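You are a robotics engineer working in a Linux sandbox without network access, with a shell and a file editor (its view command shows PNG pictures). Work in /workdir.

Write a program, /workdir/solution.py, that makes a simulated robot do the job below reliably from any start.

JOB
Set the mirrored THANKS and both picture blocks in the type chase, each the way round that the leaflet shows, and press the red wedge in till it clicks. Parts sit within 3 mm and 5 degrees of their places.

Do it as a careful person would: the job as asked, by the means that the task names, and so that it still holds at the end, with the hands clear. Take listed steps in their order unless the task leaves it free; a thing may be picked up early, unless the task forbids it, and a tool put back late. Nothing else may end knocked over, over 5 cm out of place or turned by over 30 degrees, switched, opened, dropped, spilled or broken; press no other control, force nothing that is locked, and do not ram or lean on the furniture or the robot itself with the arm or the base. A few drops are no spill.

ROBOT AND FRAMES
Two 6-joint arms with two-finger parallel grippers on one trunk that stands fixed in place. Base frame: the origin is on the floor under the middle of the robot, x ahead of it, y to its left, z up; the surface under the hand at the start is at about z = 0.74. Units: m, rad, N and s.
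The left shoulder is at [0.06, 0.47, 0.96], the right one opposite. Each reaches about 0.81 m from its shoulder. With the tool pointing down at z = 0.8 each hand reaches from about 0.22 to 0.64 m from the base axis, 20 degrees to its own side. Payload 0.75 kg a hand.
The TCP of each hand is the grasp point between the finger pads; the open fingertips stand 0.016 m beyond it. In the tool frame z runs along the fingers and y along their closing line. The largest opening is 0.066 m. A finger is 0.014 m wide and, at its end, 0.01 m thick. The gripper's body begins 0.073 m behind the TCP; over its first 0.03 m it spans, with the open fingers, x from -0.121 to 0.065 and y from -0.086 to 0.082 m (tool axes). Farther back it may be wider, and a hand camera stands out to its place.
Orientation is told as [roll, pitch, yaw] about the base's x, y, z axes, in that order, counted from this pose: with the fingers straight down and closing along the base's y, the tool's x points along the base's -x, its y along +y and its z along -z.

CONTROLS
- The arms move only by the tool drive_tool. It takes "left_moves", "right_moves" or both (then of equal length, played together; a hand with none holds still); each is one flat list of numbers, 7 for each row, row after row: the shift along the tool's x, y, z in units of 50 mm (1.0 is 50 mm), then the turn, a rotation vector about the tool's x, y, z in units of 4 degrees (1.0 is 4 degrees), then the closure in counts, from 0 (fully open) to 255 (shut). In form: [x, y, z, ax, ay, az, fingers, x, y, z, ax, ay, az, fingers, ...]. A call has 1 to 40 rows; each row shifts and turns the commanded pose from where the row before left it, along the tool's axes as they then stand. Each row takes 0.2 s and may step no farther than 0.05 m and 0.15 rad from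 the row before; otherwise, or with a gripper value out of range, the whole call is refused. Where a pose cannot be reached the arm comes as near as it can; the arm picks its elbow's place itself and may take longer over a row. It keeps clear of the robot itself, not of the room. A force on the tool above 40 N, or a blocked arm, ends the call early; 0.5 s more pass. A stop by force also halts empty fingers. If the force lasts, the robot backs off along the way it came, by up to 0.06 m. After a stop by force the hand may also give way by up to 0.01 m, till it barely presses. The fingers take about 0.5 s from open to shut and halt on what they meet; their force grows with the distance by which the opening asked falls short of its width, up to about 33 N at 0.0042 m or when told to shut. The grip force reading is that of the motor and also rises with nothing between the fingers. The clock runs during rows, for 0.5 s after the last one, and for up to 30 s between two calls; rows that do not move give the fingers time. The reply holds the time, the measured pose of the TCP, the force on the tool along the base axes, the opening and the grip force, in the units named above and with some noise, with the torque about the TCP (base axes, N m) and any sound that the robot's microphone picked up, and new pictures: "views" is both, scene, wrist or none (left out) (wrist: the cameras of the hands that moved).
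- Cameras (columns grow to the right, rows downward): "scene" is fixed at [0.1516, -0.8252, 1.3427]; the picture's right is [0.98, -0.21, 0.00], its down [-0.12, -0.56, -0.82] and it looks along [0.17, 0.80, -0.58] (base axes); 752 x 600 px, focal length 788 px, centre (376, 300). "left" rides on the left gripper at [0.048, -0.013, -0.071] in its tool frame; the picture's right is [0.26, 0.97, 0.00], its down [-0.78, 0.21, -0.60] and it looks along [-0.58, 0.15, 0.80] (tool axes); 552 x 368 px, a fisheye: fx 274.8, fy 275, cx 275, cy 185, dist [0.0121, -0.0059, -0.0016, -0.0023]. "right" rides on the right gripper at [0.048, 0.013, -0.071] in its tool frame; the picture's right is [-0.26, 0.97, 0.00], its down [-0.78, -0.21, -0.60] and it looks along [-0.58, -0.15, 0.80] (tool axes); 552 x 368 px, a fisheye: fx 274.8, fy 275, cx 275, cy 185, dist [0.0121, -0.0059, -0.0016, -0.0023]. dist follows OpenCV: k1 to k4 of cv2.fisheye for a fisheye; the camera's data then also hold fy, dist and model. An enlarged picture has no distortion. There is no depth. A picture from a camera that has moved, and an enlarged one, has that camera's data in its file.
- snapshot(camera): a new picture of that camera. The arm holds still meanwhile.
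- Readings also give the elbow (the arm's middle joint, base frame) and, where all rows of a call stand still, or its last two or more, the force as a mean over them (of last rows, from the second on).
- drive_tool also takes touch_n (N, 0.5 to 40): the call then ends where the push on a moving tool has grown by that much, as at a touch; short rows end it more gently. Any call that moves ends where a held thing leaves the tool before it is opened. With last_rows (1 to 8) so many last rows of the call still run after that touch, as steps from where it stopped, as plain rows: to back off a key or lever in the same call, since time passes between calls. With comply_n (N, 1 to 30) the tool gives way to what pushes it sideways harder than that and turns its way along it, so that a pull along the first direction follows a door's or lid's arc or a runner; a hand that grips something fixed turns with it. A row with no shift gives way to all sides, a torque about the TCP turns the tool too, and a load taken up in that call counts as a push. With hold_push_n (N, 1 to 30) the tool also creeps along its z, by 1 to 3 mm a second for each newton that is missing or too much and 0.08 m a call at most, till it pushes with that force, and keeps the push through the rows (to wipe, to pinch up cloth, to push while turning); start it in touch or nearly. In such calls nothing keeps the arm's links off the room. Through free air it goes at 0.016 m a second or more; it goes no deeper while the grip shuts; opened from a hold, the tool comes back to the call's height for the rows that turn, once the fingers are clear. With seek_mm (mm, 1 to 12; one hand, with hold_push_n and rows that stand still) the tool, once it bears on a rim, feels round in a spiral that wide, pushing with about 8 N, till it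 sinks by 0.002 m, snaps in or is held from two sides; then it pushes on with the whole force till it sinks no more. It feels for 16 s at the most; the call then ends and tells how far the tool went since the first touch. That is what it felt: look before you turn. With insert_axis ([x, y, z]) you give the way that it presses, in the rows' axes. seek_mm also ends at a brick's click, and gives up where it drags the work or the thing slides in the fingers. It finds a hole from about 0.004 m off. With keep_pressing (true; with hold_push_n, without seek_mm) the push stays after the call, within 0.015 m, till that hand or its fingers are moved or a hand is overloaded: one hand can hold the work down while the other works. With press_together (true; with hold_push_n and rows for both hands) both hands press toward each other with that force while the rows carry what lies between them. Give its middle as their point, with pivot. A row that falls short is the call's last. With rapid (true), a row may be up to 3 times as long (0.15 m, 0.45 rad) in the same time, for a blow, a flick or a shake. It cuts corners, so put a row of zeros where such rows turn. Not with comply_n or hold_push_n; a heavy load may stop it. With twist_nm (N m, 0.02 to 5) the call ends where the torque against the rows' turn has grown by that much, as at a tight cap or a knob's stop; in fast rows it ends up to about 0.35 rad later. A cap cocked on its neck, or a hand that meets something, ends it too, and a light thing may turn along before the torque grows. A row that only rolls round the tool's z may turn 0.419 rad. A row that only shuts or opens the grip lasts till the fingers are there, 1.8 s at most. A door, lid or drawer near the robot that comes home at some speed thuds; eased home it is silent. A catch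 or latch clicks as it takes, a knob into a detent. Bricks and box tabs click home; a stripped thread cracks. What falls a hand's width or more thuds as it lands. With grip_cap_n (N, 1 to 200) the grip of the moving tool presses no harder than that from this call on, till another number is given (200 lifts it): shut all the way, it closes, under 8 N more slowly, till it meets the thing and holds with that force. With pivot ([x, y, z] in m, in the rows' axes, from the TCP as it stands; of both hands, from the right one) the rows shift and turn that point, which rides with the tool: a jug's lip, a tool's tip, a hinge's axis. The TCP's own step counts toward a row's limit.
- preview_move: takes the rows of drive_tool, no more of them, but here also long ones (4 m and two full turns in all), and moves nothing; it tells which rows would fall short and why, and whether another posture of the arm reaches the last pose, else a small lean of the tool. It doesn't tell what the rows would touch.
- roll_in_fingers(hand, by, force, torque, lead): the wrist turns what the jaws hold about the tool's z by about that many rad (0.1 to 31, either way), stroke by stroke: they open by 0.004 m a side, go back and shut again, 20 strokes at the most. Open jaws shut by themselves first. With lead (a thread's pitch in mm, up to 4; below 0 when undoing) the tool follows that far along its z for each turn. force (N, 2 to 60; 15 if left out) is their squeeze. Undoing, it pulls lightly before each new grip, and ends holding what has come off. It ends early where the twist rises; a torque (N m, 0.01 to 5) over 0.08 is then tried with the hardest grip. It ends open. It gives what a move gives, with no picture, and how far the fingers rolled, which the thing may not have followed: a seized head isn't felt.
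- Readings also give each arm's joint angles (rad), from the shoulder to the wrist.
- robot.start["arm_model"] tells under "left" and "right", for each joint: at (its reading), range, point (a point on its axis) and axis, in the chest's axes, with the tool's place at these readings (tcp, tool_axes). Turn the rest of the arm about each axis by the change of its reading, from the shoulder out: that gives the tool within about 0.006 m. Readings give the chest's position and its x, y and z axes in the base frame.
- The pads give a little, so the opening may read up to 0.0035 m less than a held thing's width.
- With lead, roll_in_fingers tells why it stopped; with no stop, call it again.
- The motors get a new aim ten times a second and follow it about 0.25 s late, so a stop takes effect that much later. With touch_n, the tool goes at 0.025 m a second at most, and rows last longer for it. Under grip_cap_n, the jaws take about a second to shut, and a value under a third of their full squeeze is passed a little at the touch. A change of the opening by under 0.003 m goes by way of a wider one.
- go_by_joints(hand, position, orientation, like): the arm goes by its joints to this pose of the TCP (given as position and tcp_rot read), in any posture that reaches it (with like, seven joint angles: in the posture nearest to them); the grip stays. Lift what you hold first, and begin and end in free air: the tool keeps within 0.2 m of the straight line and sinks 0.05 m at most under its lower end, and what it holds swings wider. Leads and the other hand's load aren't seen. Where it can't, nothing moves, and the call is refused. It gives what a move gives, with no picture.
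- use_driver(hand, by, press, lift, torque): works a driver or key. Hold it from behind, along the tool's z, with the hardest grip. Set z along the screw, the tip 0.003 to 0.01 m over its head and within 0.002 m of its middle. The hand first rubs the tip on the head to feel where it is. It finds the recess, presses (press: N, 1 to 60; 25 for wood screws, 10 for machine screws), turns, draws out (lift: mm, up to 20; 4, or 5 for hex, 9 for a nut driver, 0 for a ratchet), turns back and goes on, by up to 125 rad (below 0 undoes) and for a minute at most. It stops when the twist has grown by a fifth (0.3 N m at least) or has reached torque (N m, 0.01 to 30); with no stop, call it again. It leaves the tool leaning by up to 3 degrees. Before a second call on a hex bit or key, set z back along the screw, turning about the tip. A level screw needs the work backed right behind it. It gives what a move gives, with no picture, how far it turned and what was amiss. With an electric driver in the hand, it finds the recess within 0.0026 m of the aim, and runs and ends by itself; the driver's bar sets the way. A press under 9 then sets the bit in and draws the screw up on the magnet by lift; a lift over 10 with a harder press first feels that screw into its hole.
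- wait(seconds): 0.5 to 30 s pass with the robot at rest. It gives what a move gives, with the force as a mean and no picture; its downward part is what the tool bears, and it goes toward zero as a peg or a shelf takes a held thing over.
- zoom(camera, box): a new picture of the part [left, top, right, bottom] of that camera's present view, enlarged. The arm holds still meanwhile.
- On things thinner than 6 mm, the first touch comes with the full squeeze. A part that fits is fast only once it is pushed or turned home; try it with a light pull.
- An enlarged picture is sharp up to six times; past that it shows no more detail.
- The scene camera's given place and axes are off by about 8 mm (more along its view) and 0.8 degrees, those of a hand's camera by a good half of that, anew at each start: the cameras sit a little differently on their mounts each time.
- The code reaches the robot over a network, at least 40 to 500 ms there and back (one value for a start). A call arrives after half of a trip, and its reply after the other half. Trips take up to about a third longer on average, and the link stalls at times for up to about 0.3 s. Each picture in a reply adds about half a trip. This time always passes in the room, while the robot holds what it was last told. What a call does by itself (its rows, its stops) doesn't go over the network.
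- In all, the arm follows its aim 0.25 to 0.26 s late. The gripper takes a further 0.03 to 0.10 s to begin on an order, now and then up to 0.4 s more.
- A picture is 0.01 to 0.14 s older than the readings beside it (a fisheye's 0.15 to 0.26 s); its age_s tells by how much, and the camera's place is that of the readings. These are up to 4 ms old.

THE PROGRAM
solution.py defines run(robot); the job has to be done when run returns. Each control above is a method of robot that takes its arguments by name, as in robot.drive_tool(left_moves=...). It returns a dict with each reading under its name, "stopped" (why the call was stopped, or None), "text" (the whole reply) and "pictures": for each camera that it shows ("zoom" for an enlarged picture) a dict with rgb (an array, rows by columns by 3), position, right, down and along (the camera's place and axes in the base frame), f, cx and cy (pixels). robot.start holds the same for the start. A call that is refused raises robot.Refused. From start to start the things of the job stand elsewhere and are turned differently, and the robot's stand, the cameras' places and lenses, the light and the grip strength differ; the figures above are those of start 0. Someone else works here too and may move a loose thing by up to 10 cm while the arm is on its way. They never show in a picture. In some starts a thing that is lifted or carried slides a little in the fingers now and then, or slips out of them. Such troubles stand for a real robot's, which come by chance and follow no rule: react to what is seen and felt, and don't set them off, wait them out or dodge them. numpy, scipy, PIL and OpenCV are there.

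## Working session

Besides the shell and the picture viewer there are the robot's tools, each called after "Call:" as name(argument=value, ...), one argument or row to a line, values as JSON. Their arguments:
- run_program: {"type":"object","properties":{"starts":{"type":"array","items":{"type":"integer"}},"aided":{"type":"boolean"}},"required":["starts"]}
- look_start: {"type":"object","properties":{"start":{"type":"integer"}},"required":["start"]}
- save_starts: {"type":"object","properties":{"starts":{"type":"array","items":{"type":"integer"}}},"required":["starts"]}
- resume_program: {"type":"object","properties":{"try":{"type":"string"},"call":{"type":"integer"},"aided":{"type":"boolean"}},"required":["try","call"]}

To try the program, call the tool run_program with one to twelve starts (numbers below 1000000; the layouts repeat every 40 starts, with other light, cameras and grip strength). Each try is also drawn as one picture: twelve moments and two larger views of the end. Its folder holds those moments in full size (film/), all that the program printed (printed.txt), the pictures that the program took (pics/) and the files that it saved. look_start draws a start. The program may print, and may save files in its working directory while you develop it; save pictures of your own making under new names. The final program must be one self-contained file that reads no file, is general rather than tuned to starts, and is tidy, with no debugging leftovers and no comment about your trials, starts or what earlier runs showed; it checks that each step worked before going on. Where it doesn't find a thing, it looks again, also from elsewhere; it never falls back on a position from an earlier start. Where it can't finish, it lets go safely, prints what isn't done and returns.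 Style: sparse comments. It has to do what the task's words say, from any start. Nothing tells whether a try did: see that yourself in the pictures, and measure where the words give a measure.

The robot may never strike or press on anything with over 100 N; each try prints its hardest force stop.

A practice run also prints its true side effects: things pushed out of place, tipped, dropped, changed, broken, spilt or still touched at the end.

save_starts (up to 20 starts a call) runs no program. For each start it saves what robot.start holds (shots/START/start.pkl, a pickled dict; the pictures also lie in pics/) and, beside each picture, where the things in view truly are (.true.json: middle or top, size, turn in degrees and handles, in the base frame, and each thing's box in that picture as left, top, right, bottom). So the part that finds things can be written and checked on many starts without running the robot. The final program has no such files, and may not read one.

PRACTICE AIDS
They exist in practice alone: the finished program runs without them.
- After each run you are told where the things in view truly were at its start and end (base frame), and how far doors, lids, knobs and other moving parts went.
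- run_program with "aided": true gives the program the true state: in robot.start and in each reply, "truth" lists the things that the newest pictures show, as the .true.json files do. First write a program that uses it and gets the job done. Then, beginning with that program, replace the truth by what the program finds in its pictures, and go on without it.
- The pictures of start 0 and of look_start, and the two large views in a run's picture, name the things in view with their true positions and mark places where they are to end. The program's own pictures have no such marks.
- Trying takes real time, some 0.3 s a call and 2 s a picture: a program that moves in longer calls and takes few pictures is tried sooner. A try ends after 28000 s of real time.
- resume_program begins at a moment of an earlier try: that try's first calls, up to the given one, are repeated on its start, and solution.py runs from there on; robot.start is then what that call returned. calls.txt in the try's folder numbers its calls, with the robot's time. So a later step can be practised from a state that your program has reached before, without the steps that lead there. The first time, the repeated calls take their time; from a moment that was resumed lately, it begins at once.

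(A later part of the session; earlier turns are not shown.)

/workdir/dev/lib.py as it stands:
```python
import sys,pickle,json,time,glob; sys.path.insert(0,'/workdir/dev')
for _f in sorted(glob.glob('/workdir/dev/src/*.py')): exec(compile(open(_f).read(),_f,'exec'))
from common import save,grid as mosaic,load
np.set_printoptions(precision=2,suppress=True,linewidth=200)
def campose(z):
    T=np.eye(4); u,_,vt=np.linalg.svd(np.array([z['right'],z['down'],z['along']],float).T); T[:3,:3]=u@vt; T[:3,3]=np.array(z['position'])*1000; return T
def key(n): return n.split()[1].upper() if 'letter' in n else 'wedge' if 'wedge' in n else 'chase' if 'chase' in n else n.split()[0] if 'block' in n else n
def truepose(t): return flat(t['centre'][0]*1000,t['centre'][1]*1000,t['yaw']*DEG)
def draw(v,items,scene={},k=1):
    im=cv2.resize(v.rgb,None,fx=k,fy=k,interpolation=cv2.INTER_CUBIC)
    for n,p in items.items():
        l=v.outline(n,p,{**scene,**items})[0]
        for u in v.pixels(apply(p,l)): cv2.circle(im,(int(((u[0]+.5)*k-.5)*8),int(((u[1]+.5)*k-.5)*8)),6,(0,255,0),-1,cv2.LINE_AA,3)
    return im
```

```bash
cd /workdir; cat dev/src/e*; cat dev/src/f*
```

```text
# ---------------------------------------------------------------- getting about and looking

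SURVEY_Z = TABLE_Z + TALLEST + 60
SIDES = ((-0.45, 0.25), (-0.2, -0.5), (0.0, 0.5), (-0.6, -0.2))


def best_quality(found):
    return max([one.quality for one in found], default=0)


class Scout:
    """Both arms, with what their cameras have found of the room and of the job's things."""

    def __init__(self, robot):
        self.sounds = []
        self.arms = [Arm(robot, hand, self.sounds) for hand in ('right', 'left')]
        self.room, self.things, self.seated, self.views = Room(), {}, {}, []

    def others(self, *names):
        return {name: pose for name, pose in self.things.items() if name not in names}

    def scene(self, view):
        """All that is known to be before a view's camera."""
        arm, tool = view.arm, view.arm.tool_at(view.q)
        fingers = {side: tool @ shift(y=side * arm.opening / 2) for side in (1, -1)}
        return {**self.things, **fingers, **({arm.load: tool @ arm.held} if arm.load else {})}

    def route(self, arm, goal):
        """The shortest way to a posture that keeps clear; a load stays low and over the table."""
        ends, loaded = arm.tool_at(np.array([arm.q, goal])), bool(arm.load)
        lowest = apply(arm.held, SHAPES[arm.load].corners) if loaded else box(-5, 5, -35, 35, TIP, TIP)
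        need = min(25, *self.room.clearance(ends) - 3)
        floor = min(TABLE_Z + FLOOR_Z + GLYPH_Z + 8, apply(ends, lowest)[..., 2].min() - 1)
        ways = [[]]
        for share, back, lift in itertools.product((0.1, 0.5, 0.9), (0, 50, 100, 170), (0, 25, 70, 160, 300)):
            place = ends[0, :3, 3] + share * (ends[1, :3, 3] - ends[0, :3, 3]) + (-back, 0, lift)
            if not loaded or look_up(self.room.inland, place) > 30:
                via = arm.joints_for(shift(*np.minimum(place, (np.inf, np.inf, SURVEY_Z))) @ DOWN)
                ways.append([np.r_[via[:5], roll] for roll in (arm.q[5], goal[5])])
        raised = arm.joints_for(shift(z=np.maximum(SURVEY_Z - ends[:, 2, 3], 0)) @ ends)
        ways += [raised] + [arm.joints_for(shift(-back) @ ends) for back in (50, 100) if not loaded]
        best = []
        for way in ways:
            stops = [arm.q, *way, goal]
            path = np.concatenate([arm.glide(*leg) for leg in zip(stops, stops[1:])])
            tools = arm.tool_at(path)
            short = np.maximum([need - self.room.clearance(tools).min(), floor - apply(tools, lowest)[..., 2].min(),
                                500 * (0.02 - arm.margin(path[:-1]).min(initial=1))], 0).sum()
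            best.append((30 * short + len(path) + loaded * tools[:, 2, 3].max() / 5, path))
            if not len(way) and not short:
                break
        return min(best, key=lambda entry: entry[0])[1]

    def travel(self, arm, goal, **options):
        for other in self.arms:
            if other is not arm and not other.parked:
                self.park(other)
        arm.parked = False
        if arm.adrift:
            arm.take_over()
        arm.trim /= 2
        path = np.r_[[arm.q], self.route(arm, goal)]
        try:
            arm.follow(path[1:], rest=2, **options)
        except Blocked:
            self.room.unreached.append(arm.tool_at(goal))
            arm.follow(path[norm(path[1:] - arm.q, axis=1).argmin()::-1])
            raise

    def park(self, arm):
        if arm.adrift:
            arm.take_over()
        arm.follow(self.route(arm, arm.joints_for(shift(260, -470 * arm.side, SURVEY_Z) @ DOWN)))
        arm.parked = True

    def viewpoint(self, arm, point, distance, side, yaw=None):
        """A posture that shows a point from about this side, in the part of the picture that the fingers leave free."""
        leans = np.arange(-0.75, 0.76, 0.15)
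        yaws = np.arange(12) * 30 * DEG if yaw is None else yaw + np.array([-0.2, 0, 0.2])
        x, y, z, more = np.reshape(np.meshgrid(leans, leans, yaws, np.arange(0, 280, 35)), (4, -1))
        tools = turn(x, y) @ turn(z=z) @ DOWN
        seen = apply(arm.mount, unit(np.array([0, -0.42, 1])) * (distance + more[:, None]))
        tools[:, :3, 3] = point - np.einsum('ijk,ik->ij', tools[:, :3, :3], seen)
        postures = arm.joints_for(tools)
        sight = apply(tools, arm.mount[:3, 3]) - point
        cost = norm(unit(sight)[:, :2] - side, axis=1) + more / 300 + 0.08 * norm(postures - arm.q, axis=1)
        cramped = (self.room.clearance(tools) < 30) | (tools[:, 2, 3] < TABLE_Z + 70)
        cost[cramped | self.room.barred(tools) | (arm.margin(postures) < 0.08)] = np.inf
        if self.views:
            cost += look_up(self.room.space, point + np.linspace(0.2, 1, 9)[:, None, None] * sight).min(0) < 1
        return cost.min(), postures[cost.argmin()]

    def look(self, arms, point, distance, half, side, yaw=None):
        """Takes the best placed of these arms to view a point of the table."""
        point = np.array([*point[:2], TABLE_Z + 10])
        choices = [(*self.viewpoint(arm, point, distance, side, yaw), arm) for arm in arms]
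        cost, posture, arm = min(choices, key=lambda choice: choice[0] + 0.2 * choice[2].parked)
        if cost == np.inf:
            return None
        self.travel(arm, posture)
        return arm.zoom_on(point, half)

    def scan(self, arm, side=(-0.25, 0)):
        """Pictures of the arm's half of the table."""
        points = ((380, 480), (380, 290), (380, 90), (600, 90), (600, 290), (600, 480))
        views = [self.look([arm], (x, -y * arm.side), 380, 190, (side[0], -side[1] * arm.side), 0.27 * arm.side)
                 for x, y in points]
        return [view for view in views if view]

    def seat_camera(self, arm):
        """Measures where the camera sits relative to the fingers, with the table behind them."""
        fits = []
        for x, y in ((250, 200), (250, 60), (330, 130), (330, 300)):
            self.travel(arm, arm.joints_for(shift(x, -y * arm.side, SURVEY_Z - 20) @ DOWN))
            fits.append(arm.fingertips())
            if fits[-1].score > 0.72:
                break
        best = max(fits, key=lambda fit: fit.score)
        if best.score < 0.45:
            raise Trouble(f'the {arm.hand} camera does not make out its fingers')
        arm.mount = inv(best.pose) @ arm.mount

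    def find_chase(self, views):
        found = []
        for view in sorted(views, key=lambda view: abs(view.middle[1])):
            found += view.identify([('chase', UPRIGHT)], view.middle, 170)
            if best_quality(found) > 0.6:
                break
        if best_quality(found) < 0.3:
            raise Trouble('the chase is not in sight')
        return levelled(max(found, key=lambda one: one.quality).pose)

    def learn_arms(self, chase):
        """Views the chase from several sides with each hand, and so learns how the arms' readings err."""
        views, sightings = [], []
        for arm in self.arms:
            for yaw, x, y in ((-0.5, -0.1, -0.4), (0.2, -0.35, 0.3), (0.8, 0.1, -0.1), (1.4, -0.5, -0.1),
                              (2.2, -0.3, -0.45), (2.8, -0.2, 0.1)):
                view = self.look([arm], chase[:2, 3], 330, 135, (x, y * arm.side), yaw * arm.side)
                found = view.identify([('chase', UPRIGHT)], chase[:2, 3], 80) if view else []
                if best_quality(found) > 0.3:
                    views.append(view)
                    seen = view.fit('chase', found[0].pose, LOOSE, reach=1.5).pose
                    sightings.append((arm, view.q, inv(view.camera) @ seen))
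        if not sightings:
            raise Trouble('the chase is not where it was seen')
        chase = calibrate(sightings, chase)
        for arm in self.arms:
            misses = [norm((inv(chase) @ arm.camera_at(q) @ seen)[:3, 3]) for one, q, seen in sightings if one is arm]
            if np.sum(np.less(misses, 3)) < 4:
                raise Trouble(f'the {arm.hand} views of the chase do not agree')
        self.things['chase'] = chase
        return views

    @property
    def missing(self):
        return [name for name in SIZES if name not in self.things]

    def read_spot(self, views, centre, radius):
        """What the missing parts' looks make of a spot, from as many of the views as that takes."""
        guesses = [(name, UPRIGHT) for name in self.missing if SIZES[name][0] < 3 * radius]
        found = []
        for view in filter(None, views):
            found += view.identify(guesses, centre, max(8, radius - 12))
            if best_quality(found) > 0.55:
                break
        return found

    def take_in(self, found):
        for quality, name, pose, _ in sorted(found, key=lambda one: -one.quality):
            if quality > 0.3 and name in self.missing and distance_to(self.things, middle_of(name, pose)) > 2:
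                self.things[name] = levelled(pose)

    def find_parts(self, views):
        """Finds the missing parts in these views, then looks more closely at spots that are left over."""
        places, found = list(spots(views, self.things)), []
        for centre, radius in places:
            point = np.r_[centre, TABLE_Z]
            showing = [view for view in views if view.inside(view.pixels(point + box(-15, 15, -15, 15, 0, 20))).all()]
            showing.sort(key=lambda view: abs(unit(view.eye - point)[2] - 0.87))
            found.append(self.read_spot(showing[:3], centre, radius))
        self.take_in([one for entries in found for one in entries])
        for k in np.argsort([-best_quality(entries) for entries in found])[:14]:
            centre, radius = places[k]
            if self.missing and distance_to(self.things, np.r_[centre, TABLE_Z + 10]) > 3:
                closer = (self.look(self.arms, centre, 230, radius + 45, side) for side in SIDES[:2])
                self.take_in(self.read_spot(closer, centre, radius))

    def examine(self, lost, centre, radius):
        """Views a spot from several sides: for any loose part face up, then for a lost one lying otherwise."""
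        base = shift(z=10 * (distance_to({'chase': self.things['chase']}, np.r_[centre, TABLE_Z + 5]) < 0))
        views = [self.look(self.arms, centre, 170, radius + 45, side) for side in SIDES[:3]]
        views = [(view, self.scene(view)) for view in views if view]
        loose = [name for name in SIZES if name not in self.seated and SIZES[name][0] < 4 * radius]
        best = Find(0.27, None, None, None)
        for names, turns, enough in ((loose, FACES[:1], 0.33), (lost, FACES[1:], 0.55), (lost, EDGES, 1)):
            guesses = [(name, stance) for name in names for stance in base @ stances(name, turns)]
            for view, scene in views[:2]:
                for one in view.identify(guesses, centre, max(12, radius - 10), scene=scene)[:4]:
                    if distance_to(self.others('chase'), middle_of(one.name, one.pose)) > 2:
                        seen = [other.recognise(one.name, one.pose, 8, [0], around) for other, around in views]
                        quality = np.mean([best_quality(found) for found in seen])
                        best = max(best, one._replace(quality=quality), key=lambda find: find.quality)
            if best.quality > enough:
                break
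        if best.name:
            self.things[best.name] = best.pose

    def find_lost(self, names, views, near):
        """Examines the spots that are new in these views, the nearest to a point first."""
        places = [place for place in spots(views, self.things) if look_up(self.room.inland, np.r_[place[0], 0]) > 0]
        for centre, radius in sorted(places, key=lambda place: norm(place[0] - near))[:4]:
            lost = [name for name in names if name in self.missing and SIZES[name][0] < 4 * radius]
            if lost and distance_to(self.others('chase'), np.r_[centre, TABLE_Z + 10]) > 3:
                self.examine(lost, centre, radius)

    def survey(self):
        """Learns the arms, finds the things and maps the room."""
        for arm in self.arms:
            self.park(arm)
        views = []
        for arm in self.arms:
            self.seat_camera(arm)
            views += self.scan(arm)
        views += self.learn_arms(self.find_chase(views))
        for view in views:
            view.camera = view.arm.camera_at(view.q)
        self.views = views
        self.room.carve(views, self.things)
        self.find_parts(views)
        self.room.carve(views, self.things)


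# ---------------------------------------------------------------- planning

ORDER = [*LETTERS, 'fern', 'daisy', 'wedge']
HOVER, ALLOWANCE = 36.0, 11.0
TILTS = np.array([-55, -45, -35, -25, -12, 0, 10, 18, 26, 33, 39, 44]) * DEG
SKEWS = np.array([0, -18, 18, -33, 33]) * DEG
RELAY_COST = 1.2
# Places (x, y, width) at which the chase can be gripped.
BARS = ((-20, -49.7, 16.5), (-10, 0, 20.8), (-10, 50.8, 14.4), (45, 50.8, 14.4))

Grasp = namedtuple('Grasp', 'arm pose width quarter tilt')
Move = namedtuple('Move', 'cost name grasp twist to')


def pinch(x, y, z, quarter, tilt):
    """The tool's pose in a thing's frame, with the fingertips' lower corners at this point."""
    return shift(x, y, z + 5 * abs(np.sin(tilt))) @ turn(z=quarter * 90 * DEG) @ DOWN @ turn(y=tilt) @ shift(z=-TIP)


def seat(name):
    """Where a part belongs in the chase."""
    x0, x1, y0, y1 = POCKETS.get(name, POCKETS['row'])
    if name in POCKETS:
        x = (x0 + x1) / 2
    elif name == 'wedge':
        x = x1 - SIZES[name][0] / 2 - 0.5
    else:
        x = x0 + sum(SIZES[letter][0] for letter in LETTERS[:LETTERS.index(name)]) + SIZES[name][0] / 2
    return shift(x, (y0 + y1) / 2, FLOOR_Z)


def ways_round(name):
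    """The turns that leave a part looking the same."""
    return np.array([0, np.pi] if name in ('N', 'wedge') else [0])


def opening_for(grasp, twist):
    """How wide the fingers must be to pass a thing that they are to twist into the grasp."""
    closing = grasp.pose[:3, 1]
    square = min(abs(closing @ twist[:3, :3] @ closing), 1)
    return min((grasp.width + 20 * np.sqrt(1 - square ** 2)) / square + ALLOWANCE, 66)


def finger_points(opening):
    ends = np.array([finger_corners(side, opening) for side in (1, -1)]).reshape(2, 2, 4, 3)
    rings = np.concatenate([ends[:, 0] + (ends[:, 1] - ends[:, 0]) * s / 75 for s in (0, 6, 12, 18, 26, 36)])
    return np.concatenate([rings, (rings[:, :2] + rings[:, 2:]) / 2], axis=1).reshape(-1, 3)


class Planner(Scout):
    """Chooses hands and grasps, and where to set a part down when no one grasp will do."""

    def __init__(self, robot):
        super().__init__(robot)
        self.setbacks, self.stopovers, self.pulls = defaultdict(Counter), [], 0

    def grasps(self, name):
        """The wedge is held off its middle, so that the fingers pass the last letter."""
        xs, z = ((3.0, 0, 6.5, 0), 13.0) if name == 'wedge' else ((0,) * 4, 11.5)
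        return [Grasp(arm, pinch(xs[quarter] * (abs(tilt) < 0.65), 0, z, quarter, tilt), width, quarter, tilt)
                for quarter, width in enumerate(SIZES[name][1::-1] * 2) if width < 55
                for arm in self.arms for tilt in TILTS]

    def grasps_all_round(self, name):
        """Grasps for turning a part over: along each of its axes, from any side, and of no use at its seat."""
        low, high = SHAPES[name].bounds
        axes = turn(np.array([0, 0, 0, 0, 90, -90]) * DEG, 0, np.array([0, 90, 180, 270, 0, 0]) * DEG)
        widths = abs(axes[:, :3, 1]) @ (high - low - (0, 0, 1))
        tilts = np.add.outer((0, 90, 180, 270), (0, 20, 37, 53, 70)).ravel() * DEG
        axes = shift(*(low + high) / 2) @ axes
        return [Grasp(arm, axes[k] @ turn(y=tilt) @ shift(z=1 - TIP), widths[k], 5 + 2 * k, tilt)
                for k in np.flatnonzero(widths < 55) for arm in self.arms for tilt in tilts]

    def strain(self, grasps, poses):
        """How awkward each grasp is with the thing at each pose, for the joints and for the room."""
        costs = np.full((len(grasps), len(poses)), np.inf)
        for row, grasp in zip(costs, grasps):
            heights = poses[:, 2] @ grasp.pose
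            tips = heights @ (0, 0, TIP, 1) - 5 * abs(heights[:, 0])
            fit = np.flatnonzero((heights[:, 2] < -0.5) & (abs(heights[:, 1]) < 0.6) & (tips > TABLE_Z + 1))
            if len(fit):
                tools = shift(z=[[0], [HOVER]]) @ poses[fit] @ grasp.pose
                margin = grasp.arm.margin(grasp.arm.joints_for(tools)).min(0)
                fit, tools, margin = fit[margin > 0.05], tools[:, margin > 0.05], margin[margin > 0.05]
                clearance = self.room.clearance(tools).min(0)
                cost = 0.6 * np.maximum(1.25 - margin / 0.2, 0) ** 2 + np.maximum(1 - clearance / 18, 0) ** 2
                cost += 0.4 * (np.arcsin(heights[fit, 0]) / 0.6 - 0.15) ** 2
                row[fit] = np.where(clearance > -10, cost + 3 * self.room.barred(tools[1]), np.inf)
        return costs

    def pick_costs(self, name, grasps, twists):
        """What it costs to take a thing by each grasp, if the closing fingers have to twist it so."""
        poses, others = self.things[name] @ twists, self.others(name)
        costs = self.strain(grasps, poses)
        for row, grasp in zip(costs, grasps):
            for k in np.flatnonzero(row < np.inf):
                tool = poses[k] @ grasp.pose
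                points = apply(tool, finger_points(opening_for(grasp, twists[k])))
                hand = distance_to(others, apply(tool, HAND_BALLS[:, :3])) - HAND_BALLS[:, 3]
                room = min(distance_to(others, points).min(), hand.min())
                row[k] += 2 * max(1 - room / 4, 0) ** 2 + 0.4 * self.setbacks[name][grasp.arm, grasp.quarter] ** 2
                if points[:, 2].min() < TABLE_Z + 0.5 or name == 'chase' and room < 0:
                    row[k] = np.inf
        return costs

    def seat_costs(self, name, grasps, chases):
        costs = self.strain(grasps, chases @ seat(name))
        unfit = np.array([grasp.quarter % 2 == 1 or grasp.tilt < -15 * DEG for grasp in grasps])
        costs += np.array([[grasp.tilt > 35 * DEG] for grasp in grasps])
        if name not in POCKETS:
            overhang = np.array([grasp.tilt * (grasp.quarter - 1) for grasp in grasps])
            costs += (2 if name == 'wedge' else 0.5) * np.maximum(overhang - 0.2, 0)[:, None]
        return np.where(unfit[:, None], np.inf, 1.5 * costs)

    def free_places(self, name, avoid, turns):
        """Poses on the table with room round them for a part and the fingers, and what each costs."""
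        cells = CELLS[::7, ::7].reshape(-1, 3)
        room = np.minimum(distance_to(avoid, cells + (0, 0, 8)), look_up(self.room.inland, cells))
        room = np.minimum(room, distance_to(self.others(name), cells + (0, 0, 8)))
        room -= norm(SIZES[name][:2]) / 2
        keep = (room > 10) & (abs(cells[:, 1]) < 330) & (cells[:, 0] < 600)
        frames = flat(cells[keep, :1], cells[keep, 1:2], np.arange(12) * 30 * DEG).reshape(-1, 1, 4, 4)
        poses = (frames @ stances(name, turns)).reshape(-1, 4, 4)
        crowding = np.maximum(1 - room[keep] / 30, 0) + abs(cells[keep, 1]) / 2000
        crowding += sum(norm(cells[keep, :2] - place, axis=1) < 40 for part, place in self.stopovers if part == name)
        return poses, np.repeat(crowding, 12 * len(turns)) + 1 - poses[:, 2, 2]

    def plan(self, name, avoid=None):
        """The first move of the best way to a part's seat; with a place to avoid, a move out of that."""
        pose = self.things[name]
        upright = pose[2, 2] > 0.93
        grasps = self.grasps(name) + ([] if upright else self.grasps_all_round(name))
        twists = inv(pose) @ np.array([*spun(name, squared(name, pose), SKEWS), *[pose] * (not upright)])
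        twisting = [15 * norm(offset(twist)[3:]) ** 2 for twist in twists]
        twists = (twists @ turn(z=ways_round(name))[:, None]).reshape(-1, 4, 4)
        picks = self.pick_costs(name, grasps, twists) + np.resize(twisting, len(twists))
        twists, picks = twists[picks.argmin(1)], picks.min(1)
        seats = self.seat_costs(name, grasps, (avoid or self.things)['chase'][None])[:, 0]
        best = (picks + seats).argmin()
        move = Move(np.inf if avoid else picks[best] + seats[best], name, grasps[best], twists[best], None)
        extra = RELAY_COST * (2 if name == 'wedge' else 1)
        places, crowding = self.free_places(name, avoid or {}, FACES[:1] if upright else FACES)
        if len(places) and move.cost > extra + seats.min():
            costs, onward = self.strain(grasps, places), seats
            for _ in range(3):
                rest = (costs + onward[:, None]).min(0) + crowding + extra
                onward = np.minimum(seats, (costs + rest).min(1))
            totals = picks[:, None] + costs + rest + norm((places - pose)[:, :2, 3], axis=1) / 2000
            best, place = np.unravel_index(totals.argmin(), totals.shape)
            if totals.min() < move.cost:
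                move = Move(totals.min(), name, grasps[best], twists[best], places[place])
        return move

    def plan_pull(self, names, home):
        """A move that brings the chase's empty seats within easy reach, and the parts in its way; or None."""
        chase = self.things['chase']
        steps = grid(np.arange(-132, 45, 11.0), np.arange(-132, 133, 11.0), 0).reshape(-1, 3)
        steps = steps[np.argsort(norm(steps, axis=1))]
        chases = shift(*steps.T) @ chase

        def trouble(poses):
            return sum(np.minimum(self.seat_costs(name, self.grasps(name), poses).min(0), 30) for name in names)

        staying = trouble(chases[:1])[0]
        if staying < 0.3 * len(names) + 1 or self.pulls == 4:
            return None, []
        grasps = [Grasp(arm, pinch(x, y, FLOOR_Z + 3, quarter, tilt), width, quarter, tilt) for x, y, width in BARS
                  for arm in self.arms for quarter in (0, 2) for tilt in TILTS]
        pulls = self.pick_costs('chase', grasps, UPRIGHT[None]) + self.strain(grasps, chases) / 3
        pulls += abs(np.cross([chase[:3, :3] @ apply(grasp.pose, (0, 0, TIP)) for grasp in grasps],
                              steps[:, None])[..., 2].T) / 3000
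        astray = norm((chases - home)[:, :2, 3], axis=1)
        totals = trouble(chases) + pulls.min(0) / 2 + 1 + astray / 100 + 4 * (astray > 45)
        totals[look_up(self.room.inland, footprint('chase', chases)).min(-1) < 4] = np.inf
        swept = shift(*(steps.T[..., None] * (0.33, 0.66, 1))) @ chase
        blocking = {name: gap('chase', swept, {name: self.things[name]}).min(-1) < 4
                    for name in names if name in self.things}
        totals += RELAY_COST * sum(blocking.values())
        best = totals.argmin()
        if best == 0 or totals[best] > staying:
            return None, []
        move = Move(totals[best], 'chase', grasps[pulls[:, best].argmin()], UPRIGHT, chases[best])
        return move, [name for name, blocks in blocking.items() if blocks[best]]
```

```bash
cd /workdir; cat dev/src/g*; cat dev/log.py; cat dev/sv.py; cat dev/c14.py
```

```text
# ---------------------------------------------------------------- the job

CARRY, RIM = 41.0, CHASE_SIZE[2] - FLOOR_Z
CHASE_SLACK = (5, 5, 3, 0.012, 0.012, 0.03)
SNUG, SEATED, PERCHED = (2, 2, 2, 0.008, 0.008, 0.05), (3, 0.5, 0.7, 0.008, 0.008, 0.02), (4, 4, 2, 0.1, 0.1, 0.1)


def surroundings(name, pose, margin):
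    low, high = SHAPES[name].bounds
    return apply(pose, box(low[0] - margin, high[0] + margin, low[1] - margin, high[1] + margin, low[2], high[2]))


def misplacement(name, pose):
    """How a pose in the chase's frame differs from the part's place there."""
    return min(map(offset, inv(seat(name)) @ pose @ turn(z=ways_round(name))), key=lambda miss: norm(miss[3:]))


def perches(name):
    """Steps from a part's place to poses in which it rides on the rim: level, or with one side up."""
    pitch, roll = np.arcsin(np.minimum(RIM / np.array(SIZES[name][:2]), 0.42))
    return shift(z=RIM / np.array([1, 2, 2, 2, 2])) @ turn([0, roll, -roll, 0, 0], [0, 0, 0, pitch, -pitch])


def rise(name, step):
    """How far a step lifts the part's highest-going corner."""
    return (apply(step, SHAPES[name].corners) - SHAPES[name].corners)[:, 2].max()


class Job(Planner):
    """Moves the parts, checking each step with the hand's camera."""

    def __init__(self, robot):
        super().__init__(robot)
        self.last_seen, self.home, self.lost_chase, self.pull_due = {}, None, False, True
        self.presses = self.searches = 0

    @property
    def clicked(self):
        return bool(self.sounds) and self.sounds[-1] != 'pop'

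    def refit(self, view, name, slack, *stages):
        """Fits a part from one set of guesses after another, till the fit is good."""
        scene, fits = self.scene(view), []
        for guesses in stages:
            fits += [view.match(name, guess, slack, scene) for guess in guesses]
            fit = max(fits, key=lambda fit: fit.score * min(fit.count, 80))
            if fit.score > 0.65:
                break
        return fit

    def put_chase(self, chase):
        self.things.update({name: chase @ pose for name, pose in self.seated.items()}, chase=chase)

    def over_chase(self, name, pose):
        return gap(name, resting(name, pose), {'chase': self.things['chase']}) < -5

    def see_chase(self, view):
        """Fits the chase where it is expected and, as long as that is poor, from ever farther off."""
        chase, fits = self.things['chase'], []
        for steps in ([(0, 0)], [(-4, 0), (4, 0), (0, -4), (0, 4)], itertools.product((-15, -9, 9, 15), (-4, 0, 4))):
            for step in steps:
                self.put_chase(chase @ shift(*step))
                scene = self.scene(view)
                fits.append(view.fit('chase', scene['chase'], CHASE_SLACK, scene, anchor=levelled(chase)))
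            fit = max(fits, key=lambda fit: fit.score * fit.worst)
            if fit.worst > (0.45 if len(fits) == 1 else 0.3):
                break
        if fit.score < 0.35 or fit.worst < 0.22:
            self.put_chase(chase)
            self.lost_chase = True
            raise Trouble('the chase is not where it was')
        self.put_chase(fit.pose)

    def see_load(self, view):
        """Measures how the part sits between the fingers, where it may have slid or swung."""
        arm = view.arm

        def slipped(*choices):
            x, z, angle = np.reshape(np.meshgrid(*choices), (3, -1))
            return arm.tool @ shift(x, 0, z + TIP - 4) @ turn(y=angle) @ shift(z=4 - TIP) @ arm.held

        closing = abs(arm.held[1, :3])
        fit = self.refit(view, arm.load, (*3 - 2 * closing, *0.01 + 0.07 * closing), [arm.part],
                         slipped((-5, 0, 5), (0, 5), (-0.2, 0, 0.2)),
                         slipped((-3, 3), (0, 5), (-0.7, -0.45, 0.45, 0.7)))
        if fit.score < 0.35:
            raise Trouble(f'the {arm.load} does not sit in the fingers as expected')
        arm.held = inv(arm.tool) @ fit.pose

    def see_part(self, view, name, either_way):
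        """Looks for a part near its place, where it may also lie the other way round."""
        pose = self.things.pop(name)
        ways = np.array([0, 180] if either_way and pose[2, 2] > 0.8 else [0])
        scene = self.scene(view)
        found = view.recognise(name, pose, 14, np.add.outer(ways, (-8, 0, 8)).ravel(), scene)
        if best_quality(found) < 0.25:
            # In strong glare the search fails, but the edges still show.
            found = [view.match(name, pose, LEVEL, scene, 4)]
            if found[0].score < 0.33:
                raise Trouble(f'the {name} is not where it was')
        fits = [view.fit(name, way, SNUG, scene, 1.0) for way in spun(name, found[0].pose, ways * DEG)]
        self.things[name] = max(fits, key=lambda fit: fit.score).pose

    def see_way_up(self):
        """The H's bar is only a hair above its middle, which shows from straight above alone."""
        view = self.look(self.arms, self.things['H'][:2, 3], 150, 35, (0, 0))
        if view:
            self.see_part(view, 'H', True)

    def take_hold(self, move):
        """Grips a thing; tells False if the closer look calls for a new plan."""
        name, grasp, arm = move.name, move.grasp, move.grasp.arm
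        planned = self.things[name]
        self.travel(arm, arm.joints_for(shift(z=HOVER) @ planned @ move.twist @ grasp.pose),
                    closure=closure_for(opening_for(grasp, move.twist)))
        if name == 'chase':
            self.see_chase(arm.zoom(surroundings(name, planned, 5)))
        else:
            self.see_part(arm.zoom(surroundings(name, planned, 18)), name, name not in ('H', 'N', 'wedge'))
        if norm(offset(inv(planned) @ self.things[name])[3:]) > 0.2:
            return False
        pose = self.things[name] @ move.twist
        arm.reach(shift(z=17) @ pose @ grasp.pose, step=8)
        arm.reach(pose @ grasp.pose)
        arm.open_to(0)
        arm.play([])
        if abs(arm.opening + 1 - grasp.width) > 2.5:
            raise Trouble(f'the fingers did not close on the sides of the {name}')
        if name != 'chase':
            arm.load, arm.held = name, inv(grasp.pose)
            arm.held[[0, 2], 3] = (inv(arm.tool) @ pose)[[0, 2], 3]
            del self.things[name]
            self.seated.pop(name, None)
        return True

    def lift(self, arm):
        """Raises the load; one in the row is first eased off its neighbour, which it would drag along."""
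        bottom = apply(arm.part, SHAPES[arm.load].corners)[:, 2].min()
        if arm.load in LETTERS and 'wedge' not in self.seated and bottom < TABLE_Z + CHASE_SIZE[2]:
            if self.over_chase(arm.load, arm.part):
                arm.go(shift(*2.5 * self.things['chase'][:3, 0]) @ arm.tool, 1)
        arm.go(shift(z=max(TABLE_Z + CARRY - bottom, 0)) @ arm.tool, 8)

    def let_go(self, arm):
        if arm.load:
            self.things[arm.load], arm.load = arm.part, None
        arm.relax()
        above = shift(z=CARRY) @ arm.tool
        arm.open_to(arm.opening + 1 + ALLOWANCE)
        arm.go(above, 6, rest=2)

    def lower(self, arm, goal):
        """Feels the way down to a pose for the load, and tells where that stops relative to it."""
        places, trim = [(inv(goal) @ arm.part)[:3, 3]], arm.trim
        while places[-1][2] > 0 and (len(places) < 4 or places[-1][2] < places[-3][2] - 1):
            arm.go(goal @ shift(z=max(places[-1][2] - 3, -2)) @ inv(arm.held), 1.5)
            places.append((inv(goal) @ arm.part)[:3, 3])
        arm.trim = trim
        return places[-1]

    def feel_in(self, arm, goal):
        """Lowers the load into a pocket; if it bears on the rim, slides it about there till it sinks."""
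        place = first = self.lower(arm, goal)
        sweeps = [(0, 1), (0, -1), (1, 0), (-1, 0), (0, 1), (0, -1)][:6 if arm.load in POCKETS else 2]
        for sweep in np.multiply(sweeps, np.where(first[:2] > 0, -2.5, 2.5)):
            if not RIM - 3.5 < place[2] < RIM + 3:
                break
            arm.go(goal @ shift(*sweep, place[2]) @ inv(arm.held), 0.7, push=4)
            place = (inv(goal) @ arm.part)[:3, 3]
            if place[2] < first[2] - 1.5:
                place = first = self.lower(arm, goal @ shift(*place[:2] / 2))
        return first

    def set_down(self, arm, pose):
        name = arm.load
        self.stopovers.append((name, pose[:2, 3]))
        self.lift(arm)
        self.travel(arm, arm.joints_for(shift(z=CARRY) @ pose @ inv(arm.held)))
        with suppress(Trouble):
            self.see_load(arm.zoom(surroundings(name, arm.part, 8)))
        arm.go(shift(z=6) @ pose @ inv(arm.held))
        if self.lower(arm, shift(z=-3) @ pose)[2] > 11:
            raise Trouble(f'something is in the way of the {name}')
        self.let_go(arm)
        self.things[name] = resting(name, self.things[name])

    def pull(self, arm, pose):
        """Slides the gripped chase over the table, leading by as much as the soft arm falls short."""
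        start, step, lead = arm.tool, (pose - self.things['chase'])[:2, 3], np.zeros(2)
        self.pulls, self.lost_chase = self.pulls + 1, True
        for _ in range(5):
            arm.go(shift(*step + lead) @ start, 5)
            short = step - (arm.tool - start)[:2, 3]
            if norm(short) < 4:
                break
            lead = np.clip(lead + 0.7 * short, -30, 30)
        self.put_chase(shift(*step - short) @ self.things['chase'])
        self.let_go(arm)

    def insert(self, arm):
        """Lowers the load into its pocket; a letter goes in a little to the side and is slid home."""
        name = arm.load
        slid = name in LETTERS and [*LETTERS, 'wedge'][LETTERS.index(name) + 1] not in self.seated
        overruns = [misplacement(letter, self.seated[letter])[0] for letter in LETTERS if letter in self.seated]
        spare = max([0] + overruns[-1:])
        entry, bias = seat(name) @ shift(x=(4 + spare) * slid + spare / 2 * (name == 'wedge')), np.zeros(2)

        def above(height):
            return self.things['chase'] @ entry @ shift(*bias, height) @ inv(arm.held)

        def hover(height):
            arm.go(above(height), rest=2)
            view = arm.zoom(surroundings(name, arm.part, 32))
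            self.see_load(view)
            self.see_chase(view)
            if self.strain([Grasp(arm, UPRIGHT, 0, 0, 0)], above(0)[None]).min() == np.inf:
                raise Trouble(f'the {name} has swung too far in the fingers')
            arm.reach(above(height))

        miss = misplacement(name, inv(self.things['chase']) @ arm.part)
        if norm(miss[:2]) > 6 or norm(miss[3:]) > 0.2:
            self.lift(arm)
            self.travel(arm, arm.joints_for(above(CARRY - FLOOR_Z)))
            hover(GLYPH_Z + 8)
            hover(GLYPH_Z + 4 if name in LETTERS and not slid or name == 'wedge' else RIM + 6)
        for _ in range(8):
            miss = self.feel_in(arm, self.things['chase'] @ entry @ shift(*bias))
            if miss[2] < RIM - 3.5:
                break
            bias = np.clip(bias - 0.4 * (miss[:2] + bias), -1.5, 1.5)
            hover(max(miss[2], RIM) + 6)
        else:
            raise Trouble(f'the {name} does not go into its pocket')
        place = self.things['chase'] @ seat(name)
        if slid:
            for x in (1.5, -1, -2, -3):
                arm.go(place @ shift(x, 0, min(miss[2] + 1, 4)) @ inv(arm.held), 1)
                if (inv(place) @ arm.part)[0, 3] < 0:
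                    break
        if name == 'wedge':
            self.press(arm)
        self.let_go(arm)
        view = arm.zoom(surroundings(name, self.things[name], 40))
        self.see_chase(view)
        if self.sits(view, name) < 1:
            self.inspect([name])

    def press(self, arm):
        """Pushes down ever harder till the wedge clicks."""
        for push in range(4, 28, 4):
            arm.follow([arm.q], push=push, rest=2)
            if self.clicked and push > 4:
                break

    def press_again(self):
        """Presses the wedge, which stands in its place, with the shut fingertips."""
        grasps = self.grasps('wedge')
        grasp = grasps[self.seat_costs('wedge', grasps, self.things['chase'][None]).argmin()]
        arm, top = grasp.arm, seat('wedge') @ shift(z=8) @ grasp.pose
        self.travel(arm, arm.joints_for(shift(z=HOVER - 8) @ self.things['chase'] @ top), closure=closure_for(8))
        self.see_chase(arm.zoom(surroundings('wedge', self.things['wedge'], 60)))
        for height in (12, 6, 3, 0):
            arm.go(shift(z=height) @ self.things['chase'] @ top, 2)
        self.press(arm)
        self.presses += 1
        arm.relax()
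        arm.go(shift(z=HOVER) @ arm.tool, 6)

    def sits(self, view, name):
        """1 if a view shows the part down in its place, -1 if it shows otherwise, 0 if it can't tell."""
        chase, scene = self.things['chase'], self.scene(view)
        along = misplacement(name, inv(chase) @ self.things[name])[0] * (name in LETTERS)
        place = chase @ seat(name) @ shift(along, 0, 0.7)
        fit = self.refit(view, name, SEATED, [place], place @ shift(x=[-3, 3]))
        if fit.count < 25 or view.likeness(name, place, scene) is None:
            return 0
        rivals = [view.match(name, perch, PERCHED, scene) for perch in place @ perches(name)]
        if fit.score < 0.25 or not self.in_place(name, fit.pose) or any(
                rival.score > fit.score + 0.04 and rise(name, inv(place) @ rival.pose) > 3.5 for rival in rivals):
            return -1
        self.things[name], self.seated[name] = fit.pose, inv(chase) @ fit.pose
        return 1

    def in_place(self, name, pose):
        """Till the wedge closes the row, the letters may stand a little apart."""
        miss = misplacement(name, inv(self.things['chase']) @ pose)
        play = 4.5 if name in LETTERS and not self.clicked else 2.7
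        return -2.7 < miss[0] < play and abs(miss[1:3]).max() < 2 and norm(miss[3:]) < 4 * DEG

    def inspect(self, names):
        """Views parts in the chase from side after side, till two more views speak for each than against it."""
        votes = Counter()
        for side in SIDES + SIDES[:2]:
            doubtful = [name for name in names if abs(votes[name]) < 2]
            if not doubtful:
                break
            middle = np.mean([seat(name)[:3, 3] for name in doubtful], axis=0) * 0.7
            view = self.look(self.arms, apply(self.things['chase'], middle), 190, 100, side)
            if view:
                self.see_chase(view)
                votes.update({name: self.sits(view, name) for name in doubtful})
        astray = [name for name in names if votes[name] <= 0]
        for name in astray:
            self.seated.pop(name, None)
            self.last_seen[name] = self.things.pop(name)
        if astray:
            raise Trouble('not in place: ' + ', '.join(astray))

    def carry_out(self, move):
        if move.cost == np.inf:
            self.pull_due = True
            raise Trouble(f'no hand can bring the {move.name} to its place')
        arm, setbacks = move.grasp.arm, self.setbacks[move.name]
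        try:
            if not self.take_hold(move):
                return
            if move.name == 'chase':
                self.pull(arm, move.to)
            elif move.to is None:
                self.insert(arm)
            else:
                self.set_down(arm, move.to)
                setbacks.clear()
        except Trouble:
            setbacks[arm, move.grasp.quarter] += 1
            raise

    def put_aside(self, arm):
        """Sets the load down on the nearest free place."""
        places, crowding = self.free_places(arm.load, {}, FACES)
        costs = self.strain([Grasp(arm, inv(arm.held), 0, 0, 0)], places)[0] + crowding
        costs += norm((places - arm.part)[:, :3, 3], axis=1) / 300
        self.set_down(arm, places[costs.argmin()])

    def free_hands(self):
        for arm in self.arms:
            if arm.load and arm.opening > 5:
                self.put_aside(arm)
            elif arm.load:
                self.last_seen[arm.load], arm.load = arm.part, None
            if arm.tool[2, 3] < TABLE_Z + HOVER + TIP:
                self.let_go(arm)

    def seek(self):
        """Looks for lost things where they were last seen, and then all over the table."""
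        if self.lost_chase:
            views = [self.look(self.arms, self.things['chase'][:2, 3], 380, 200, side) for side in SIDES[:2]]
            self.put_chase(self.find_chase([view for view in views if view]))
            self.lost_chase, self.pull_due = False, True
        lost = [name for name in self.missing if name in self.last_seen]
        for name in lost:
            near = middle_of(name, self.last_seen[name])[:2]
            if name in self.missing and self.over_chase(name, self.last_seen[name]):
                self.examine([name], near, SIZES[name][0] / 2 + 10)
                if name in self.things and self.in_place(name, self.things[name]):
                    self.seated[name] = inv(self.things['chase']) @ self.things[name]
            if name in self.missing:
                views = [self.look(self.arms, near, 330, 160, side) for side in SIDES[:2]]
                self.find_lost(lost, [view for view in views if view], near)
        if self.missing:
            self.searches += 1
            views = [view for arm in self.arms for view in self.scan(arm, SIDES[self.searches % len(SIDES)])]
            self.find_lost(lost, views, self.things['chase'][:2, 3])
            if set(self.missing) - set(lost):
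                self.find_parts(views)
        if self.missing:
            raise Trouble('not in sight: ' + ', '.join(self.missing))

    def step(self):
        """Does the next thing that is due; tells True when all is done."""
        self.free_hands()
        if not self.views:
            self.survey()
            self.home = self.things['chase']
        self.last_seen.update(self.things)
        names = [name for name in ORDER if name not in self.seated]
        if self.missing or self.lost_chase:
            self.seek()
        elif 'wedge' in self.seated and set(names) & set(LETTERS):
            self.carry_out(self.plan('wedge', {'chase': self.things['chase']}))
        elif names and self.pull_due:
            move, blocking = self.plan_pull(names, self.home)
            self.pull_due = bool(move)
            if move:
                self.carry_out(self.plan(blocking[0], {'chase': move.to}) if blocking else move)
        elif names:
            if names == ['wedge']:
                self.inspect(list(self.seated))
            elif names[0] == 'H':
                self.see_way_up()
            self.carry_out(self.plan(names[0]))
        elif not self.clicked and self.presses < 3:
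            self.press_again()
        else:
            self.inspect(ORDER)
            return True
        return False

    def work(self):
        troubles = Counter()
        for _ in range(120):
            try:
                if self.step():
                    break
            except Trouble as trouble:
                print(f'Trouble: {trouble}.')
                troubles[str(trouble)] += 1
                if troubles[str(trouble)] == 5 or troubles.total() == 25:
                    break
        self.withdraw()
        undone = [f'the {name} is not in its place' for name in ORDER if name not in self.seated]
        undone += ['the wedge has not clicked'] * (not self.clicked)
        print('Not done: ' + '; '.join(undone) + '.' if undone else 'The type is set and the wedge has clicked.')

    def withdraw(self):
        for _ in range(3):
            try:
                self.free_hands()
                for arm in self.arms:
                    self.park(arm)
                return
            except Trouble as trouble:
                print(f'Trying again: {trouble}.')


def run(robot):
    Job(robot).work()


# ================================================================ development logging
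import pickle, time, os, traceback, base64, zlib
np.set_printoptions(precision=2,suppress=True,linewidth=200)
Arm.force=property(lambda a:np.array(a.reply[a.hand+'_force']))
def key(n): return n.split()[1].upper() if 'letter' in n else 'wedge' if 'wedge' in n else 'chase' if 'chase' in n else n.split()[0] if 'block' in n else n
def show(p): return ' '.join('%.1f'%v for v in offset(p)*[1,1,1,57.3,57.3,57.3])
LOG=open('log.txt','w'); CALLS=[0]; NV=[0]; TRUTH={}
def log(*a): print('[%d]'%CALLS[0],*a,file=LOG,flush=True)
class Spy:
    def __init__(s,r): s.r=r; s.start=r.start; s.Refused=r.Refused
    def __getattr__(s,n):
        f=getattr(s.r,n)
        def g(**k):
            if time.process_time()>900: raise RuntimeError('CPU cap')
            o=f(**k); CALLS[0]+=1
            for t in o.get('truth') or []: TRUTH[key(t['name'])]=t
            extra={k:v for k,v in o.items() if not k.startswith(('left','right','chest')) and 'times' not in k and k not in('clock','text','pictures','truth','stopped')}
            extra.pop('stops so far',0)
            if o.get('stopped') or extra: log('   REPLY',o.get('stopped'),{k:v for k,v in extra.items() if 'stopped' not in k})
            elif any(w in o['text'] for w in ('click','thud','sound')): log('   TEXT',o['text'])
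            return o
        return g
def draw(v,items,scene={}):
    im=v.rgb.copy()
    for n,p in items.items():
        l=v.outline(n,p,{**scene,**items})[0]
        for u in v.pixels(apply(p,l)): cv2.circle(im,(int(u[0]*8),int(u[1]*8)),6,(0,255,0),-1,cv2.LINE_AA,3)
    return im
def pack(v): return (v.arm.hand,v.q,v.camera,dict(rgb=cv2.imencode('.png',v.rgb)[1],f=v.focal,cx=v.centre[0]+.35,cy=v.centre[1]+.35))
def keep(tag,v,**k):
    NV[0]+=1; os.makedirs('d',exist_ok=True); pickle.dump(dict(view=pack(v),truth=dict(TRUTH),**k),open('d/%04d_%s.pkl'%(CALLS[0],tag),'wb'))
def wrap(cls,name):
    def deco(f):
        old=getattr(cls,name); setattr(cls,name,lambda self,*a,**k:f(old,self,*a,**k))
    return deco
@wrap(Job,'refit')
def _(old,j,view,name,slack,*stages):
    guess=stages[0][0]; f=old(j,view,name,slack,*stages); log('  fit',name,'%.2f'%f.score,f.count,'moved',show(inv(guess)@f.pose))
    keep('fit_'+name,view,name=name,guess=guess,slack=slack,scene=j.scene(view),anchor=None,fit=tuple(f)); return f
@wrap(Job,'see_chase')
def _(old,j,view):
    guess,scene,fits,fit=j.things['chase'],j.scene(view),[],view.fit
    def spy(*a,**k): fits.append(fit(*a,**k)); return fits[-1]
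    view.fit=spy
    try: old(j,view)
    finally:
        del view.fit; f=max(fits,key=lambda f:f.score*f.worst); log('  fit chase %.2f %.2f'%(f.score,f.worst),f.count,'n%d'%len(fits),'moved',show(inv(guess)@f.pose))
        keep('fit_chase',view,name='chase',guess=guess,slack=CHASE_SLACK,scene=scene,anchor=levelled(guess),fit=tuple(f))
@wrap(View,'identify')
def _(old,v,guesses,centre,radius,yaws=ALL_YAWS,scene=None):
    f=[tuple(o) for o in old(v,guesses,centre,radius,yaws,scene)]; names=list(dict(guesses))
    if names!=['chase'] and f and (scene or f[0][0]>.2): log('  identify',np.round(centre),[(n,round(float(q),2),round(yaw_of(p)/DEG),*(['tipped'] if p[2,2]<.5 else [])) for q,n,p,_ in f[:3]],show(inv(flat(*centre,yaw_of(f[0][2])))@f[0][2]) if f else '')
    if scene and len(yaws)>1: keep('id_'+names[0],v,guesses=guesses,centre=centre,radius=radius,yaws=yaws,scene=scene,found=f)
    return [Find(*o) for o in f]
@wrap(Job,'take_hold')
def _(old,j,m):
    g=m.grasp; log('MOVE %s %.1f %s q%d t%d%s%s'%(m.name,m.cost,g.arm.hand[0],g.quarter,round(g.tilt/DEG),' skew%d'%(np.arcsin(np.sin(yaw_of(m.twist)))/DEG) if abs(np.sin(yaw_of(m.twist)))>.1 else '',' ->%d,%d'%tuple(m.to[:2,3]) if m.to is not None else ''),'from',np.round(j.things[m.name][:2,3]),'cpu',round(time.process_time()))
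    try: return old(j,m)
    finally: log('  opening %.1f'%g.arm.opening,show(g.pose@g.arm.held) if g.arm.load else '')
@wrap(Job,'feel_in')
def _(old,j,arm,goal):
    go=arm.go
    def spy(*r,**k): go(*r,**k); log('    sweep' if k.get('push') else '    down',show(inv(goal)@arm.part),arm.force)
    arm.go=spy; log('    from',show(inv(goal)@arm.part),arm.force,'bias',(inv(j.things['chase']@seat(arm.load))@goal)[:2,3])
    try: return old(j,arm,goal)
    finally: del arm.go
@wrap(Job,'press')
def _(old,j,arm):
    fo=arm.follow; goal=j.things['chase']@seat('wedge')
    def spy(*r,**k): o=fo(*r,**k); log('    press',apply(inv(goal)@arm.tool,(0,0,TIP)),arm.force,arm.opening); return o
    arm.follow=spy
    try: return old(j,arm)
    finally: del arm.follow
@wrap(Job,'see_way_up')
def _(old,j):
    p=j.things['H']; look=j.look
    def spy(*a,**k):
        v=look(*a,**k); v and keep('up_H',v,name='H',guess=p,scene=j.scene(v)); return v
    j.look=spy
    try: old(j)
    finally: del j.look
    log('  WAYUP',round(yaw_of(p)/DEG),round(yaw_of(j.things['H'])/DEG))
@wrap(Job,'sits')
def _(old,j,view,name):
    o=old(j,view,name); log('  RESULT',name,misplacement(name,inv(j.things['chase'])@j.things[name])*[1,1,1,57.3,57.3,57.3],('unseen','ok','BAD')[o]); return o
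def state(j):
    return dict(job={k:v for k,v in j.__dict__.items() if k not in('robot','arms','room','views','setbacks')},room=(j.room.heights.astype(np.float16),j.room.inland>0),
      arms=[{k:({a:(b if a!='rgb' else b.shape) for a,b in v.items()} if k=='lens' else {a:b for a,b in v.items() if a not in('pictures','truth')} if k=='reply' else v) for k,v in a.__dict__.items() if k!='robot'} for a in j.arms],calls=CALLS[0])
def revive(o,robot):
    j=Job.__new__(Job); j.__dict__.update(o['job']); j.robot=robot; j.setbacks=defaultdict(Counter); j.views=[None]; j.__dict__.setdefault('pulls',0); j.__dict__.setdefault('stopovers',[]); j.__dict__.setdefault('sounds',[]); j.room=Room(); j.room.set(o['room'][0].astype(float),o['room'][1]); j.arms=[]
    for d in o['arms']:
        a=Arm.__new__(Arm); a.adrift=False; a.trim=np.zeros(6); a.reading_bias=np.eye(4); a.__dict__.update(d); a.robot=robot; a.sounds=j.sounds; a.lens['rgb']=np.zeros(a.lens['rgb'],np.uint8); j.arms.append(a)
    CALLS[0]=o['calls']; return j
@wrap(Job,'step')
def _(old,j):
    os.makedirs('s',exist_ok=True); j.views and pickle.dump(state(j),open('s/%04d.pkl'%CALLS[0],'wb'))
    try: return old(j)
    except Trouble as t: log('TROUBLE',t); raise
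def dump(job,name='survey.pkl'):
    r=job.arms[0].robot
    o=dict(start={k:v for k,v in r.start.items() if k!='pictures'},lens=r.start['pictures'],things=job.things,found=None,
      arms={a.hand:(a.mount,a.errors) for a in job.arms},views=[(v.arm.hand,v.q,dict(rgb=v.rgb,f=v.focal,cx=v.centre[0]+.35,cy=v.centre[1]+.35)) for v in job.views])
    pickle.dump(o,open(name,'wb'))
@wrap(Job,'survey')
def _(old,j):
    try: old(j)
    finally: dump(j); log('surveyed, missing',j.missing,'cpu',round(time.process_time()))
TRACK=[]
@wrap(Arm,'follow')
def _(old,a,path,**k):
    q0,aim0=a.q,a.aim; o=old(a,path,**k) or True; TRACK.append(dict(call=CALLS[0],hand=a.hand,q0=q0,aim0=aim0,q=a.q,aim=a.aim,target=path[-1],heading=a.heading,force=a.force,ok=o,who=[f.name for f in traceback.extract_stack()[-9:]],J=a.jacobian(a.q,(0,0,26)))); return o
RESUME=None
_run=run
def run(robot):
    try:
        if RESUME: revive(pickle.loads(zlib.decompress(base64.b64decode(RESUME))),Spy(robot)).work()
        else: _run(Spy(robot))
    except Exception: log(traceback.format_exc()); print(traceback.format_exc()[-600:])
    pickle.dump(TRACK,open('track.pkl','wb')); log('END cpu',round(time.process_time()))
exec(open('/workdir/dev/lib.py').read())
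from lay import layout
class R: pass
def restore(folder,cls=None,carve=True):
    o=pickle.load(open(folder+'/survey.pkl','rb')); r=R(); r.start={**o['start'],'pictures':o['lens']}; j=(cls or Scout)(r); A={a.hand:a for a in j.arms}
    for a in j.arms: a.mount,a.errors=o['arms'][a.hand]; a.q=a.joints_for(shift(260,-470*a.side,1070)@DOWN); a.parked=True
    j.things=o['things']; j.found=o['found']
    j.views=[View(p,A[h].camera_at(q),A[h],q) for h,q,p in o['views']]
    if carve: j.room.carve(j.views,j.things)
    s=int(folder.split('start')[1].strip('/')); T=layout(s%40)
    return j,{key(n):truepose(t) for n,t in T.items() if key(n) in SHAPES}
def opened_view(f):
    o=pickle.load(open(f,'rb')); h,q,cam,p=o['view']; p['rgb']=cv2.imdecode(p['rgb'],1); o['v']=View(p,cam,None,q); o['hand']=h; return o
def revived(f,folder=None):
    o=pickle.load(open(f,'rb')); j=Job.__new__(Job); j.__dict__.update(o['job']); j.setbacks=defaultdict(Counter); j.views=[None]; j.__dict__.setdefault('pulls',0); j.__dict__.setdefault('stopovers',[]); j.room=Room(); j.room.set(o['room'][0].astype(float),o['room'][1]); j.arms=[]
    for d in o['arms']:
        a=Arm.__new__(Arm); a.__dict__.update(d); a.lens['rgb']=np.zeros(a.lens['rgb'],np.uint8); j.arms.append(a)
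    return j
def show(p): return ' '.join('%.1f'%v for v in offset(p)*[1,1,1,57.3,57.3,57.3])
exec(open('/workdir/dev/sv.py').read())
ims=[]
for a in sys.argv[1:]:
    run,pat=a.split(':')
    for g in sorted(glob.glob('runs/'+run+'/d/'+pat+'*')):
        o=opened_view(g); v=o['v']; sc=o['scene'] or {}
        it={}
        if 'fit' in o: it[o['name']]=o['fit'][0]; t='%.2f'%o['fit'][1]
        elif o['found']: it[o['found'][0][1]]=o['found'][0][2]; t='%.2f'%o['found'][0][0]
        else: t='none'
        im=draw(v,it,sc); k=400/max(im.shape[:2]); im=cv2.resize(im,None,fx=k,fy=k,interpolation=cv2.INTER_AREA); c=np.zeros((400,400,3),np.uint8); c[:im.shape[0],:im.shape[1]]=im
        cv2.putText(c,run[4:]+' '+g.split('/')[-1][:-4]+' '+o['hand'][0]+' '+t,(4,16),0,.5,(255,255,0),1,cv2.LINE_AA); ims.append(c)
n=3 if len(ims)>4 else 2
ims+=[0*ims[0]]*(-len(ims)%n)
cv2.imwrite('v/m.png',np.vstack([np.hstack(ims[k:k+n]) for k in range(0,len(ims),n)])[...,::-1])
```

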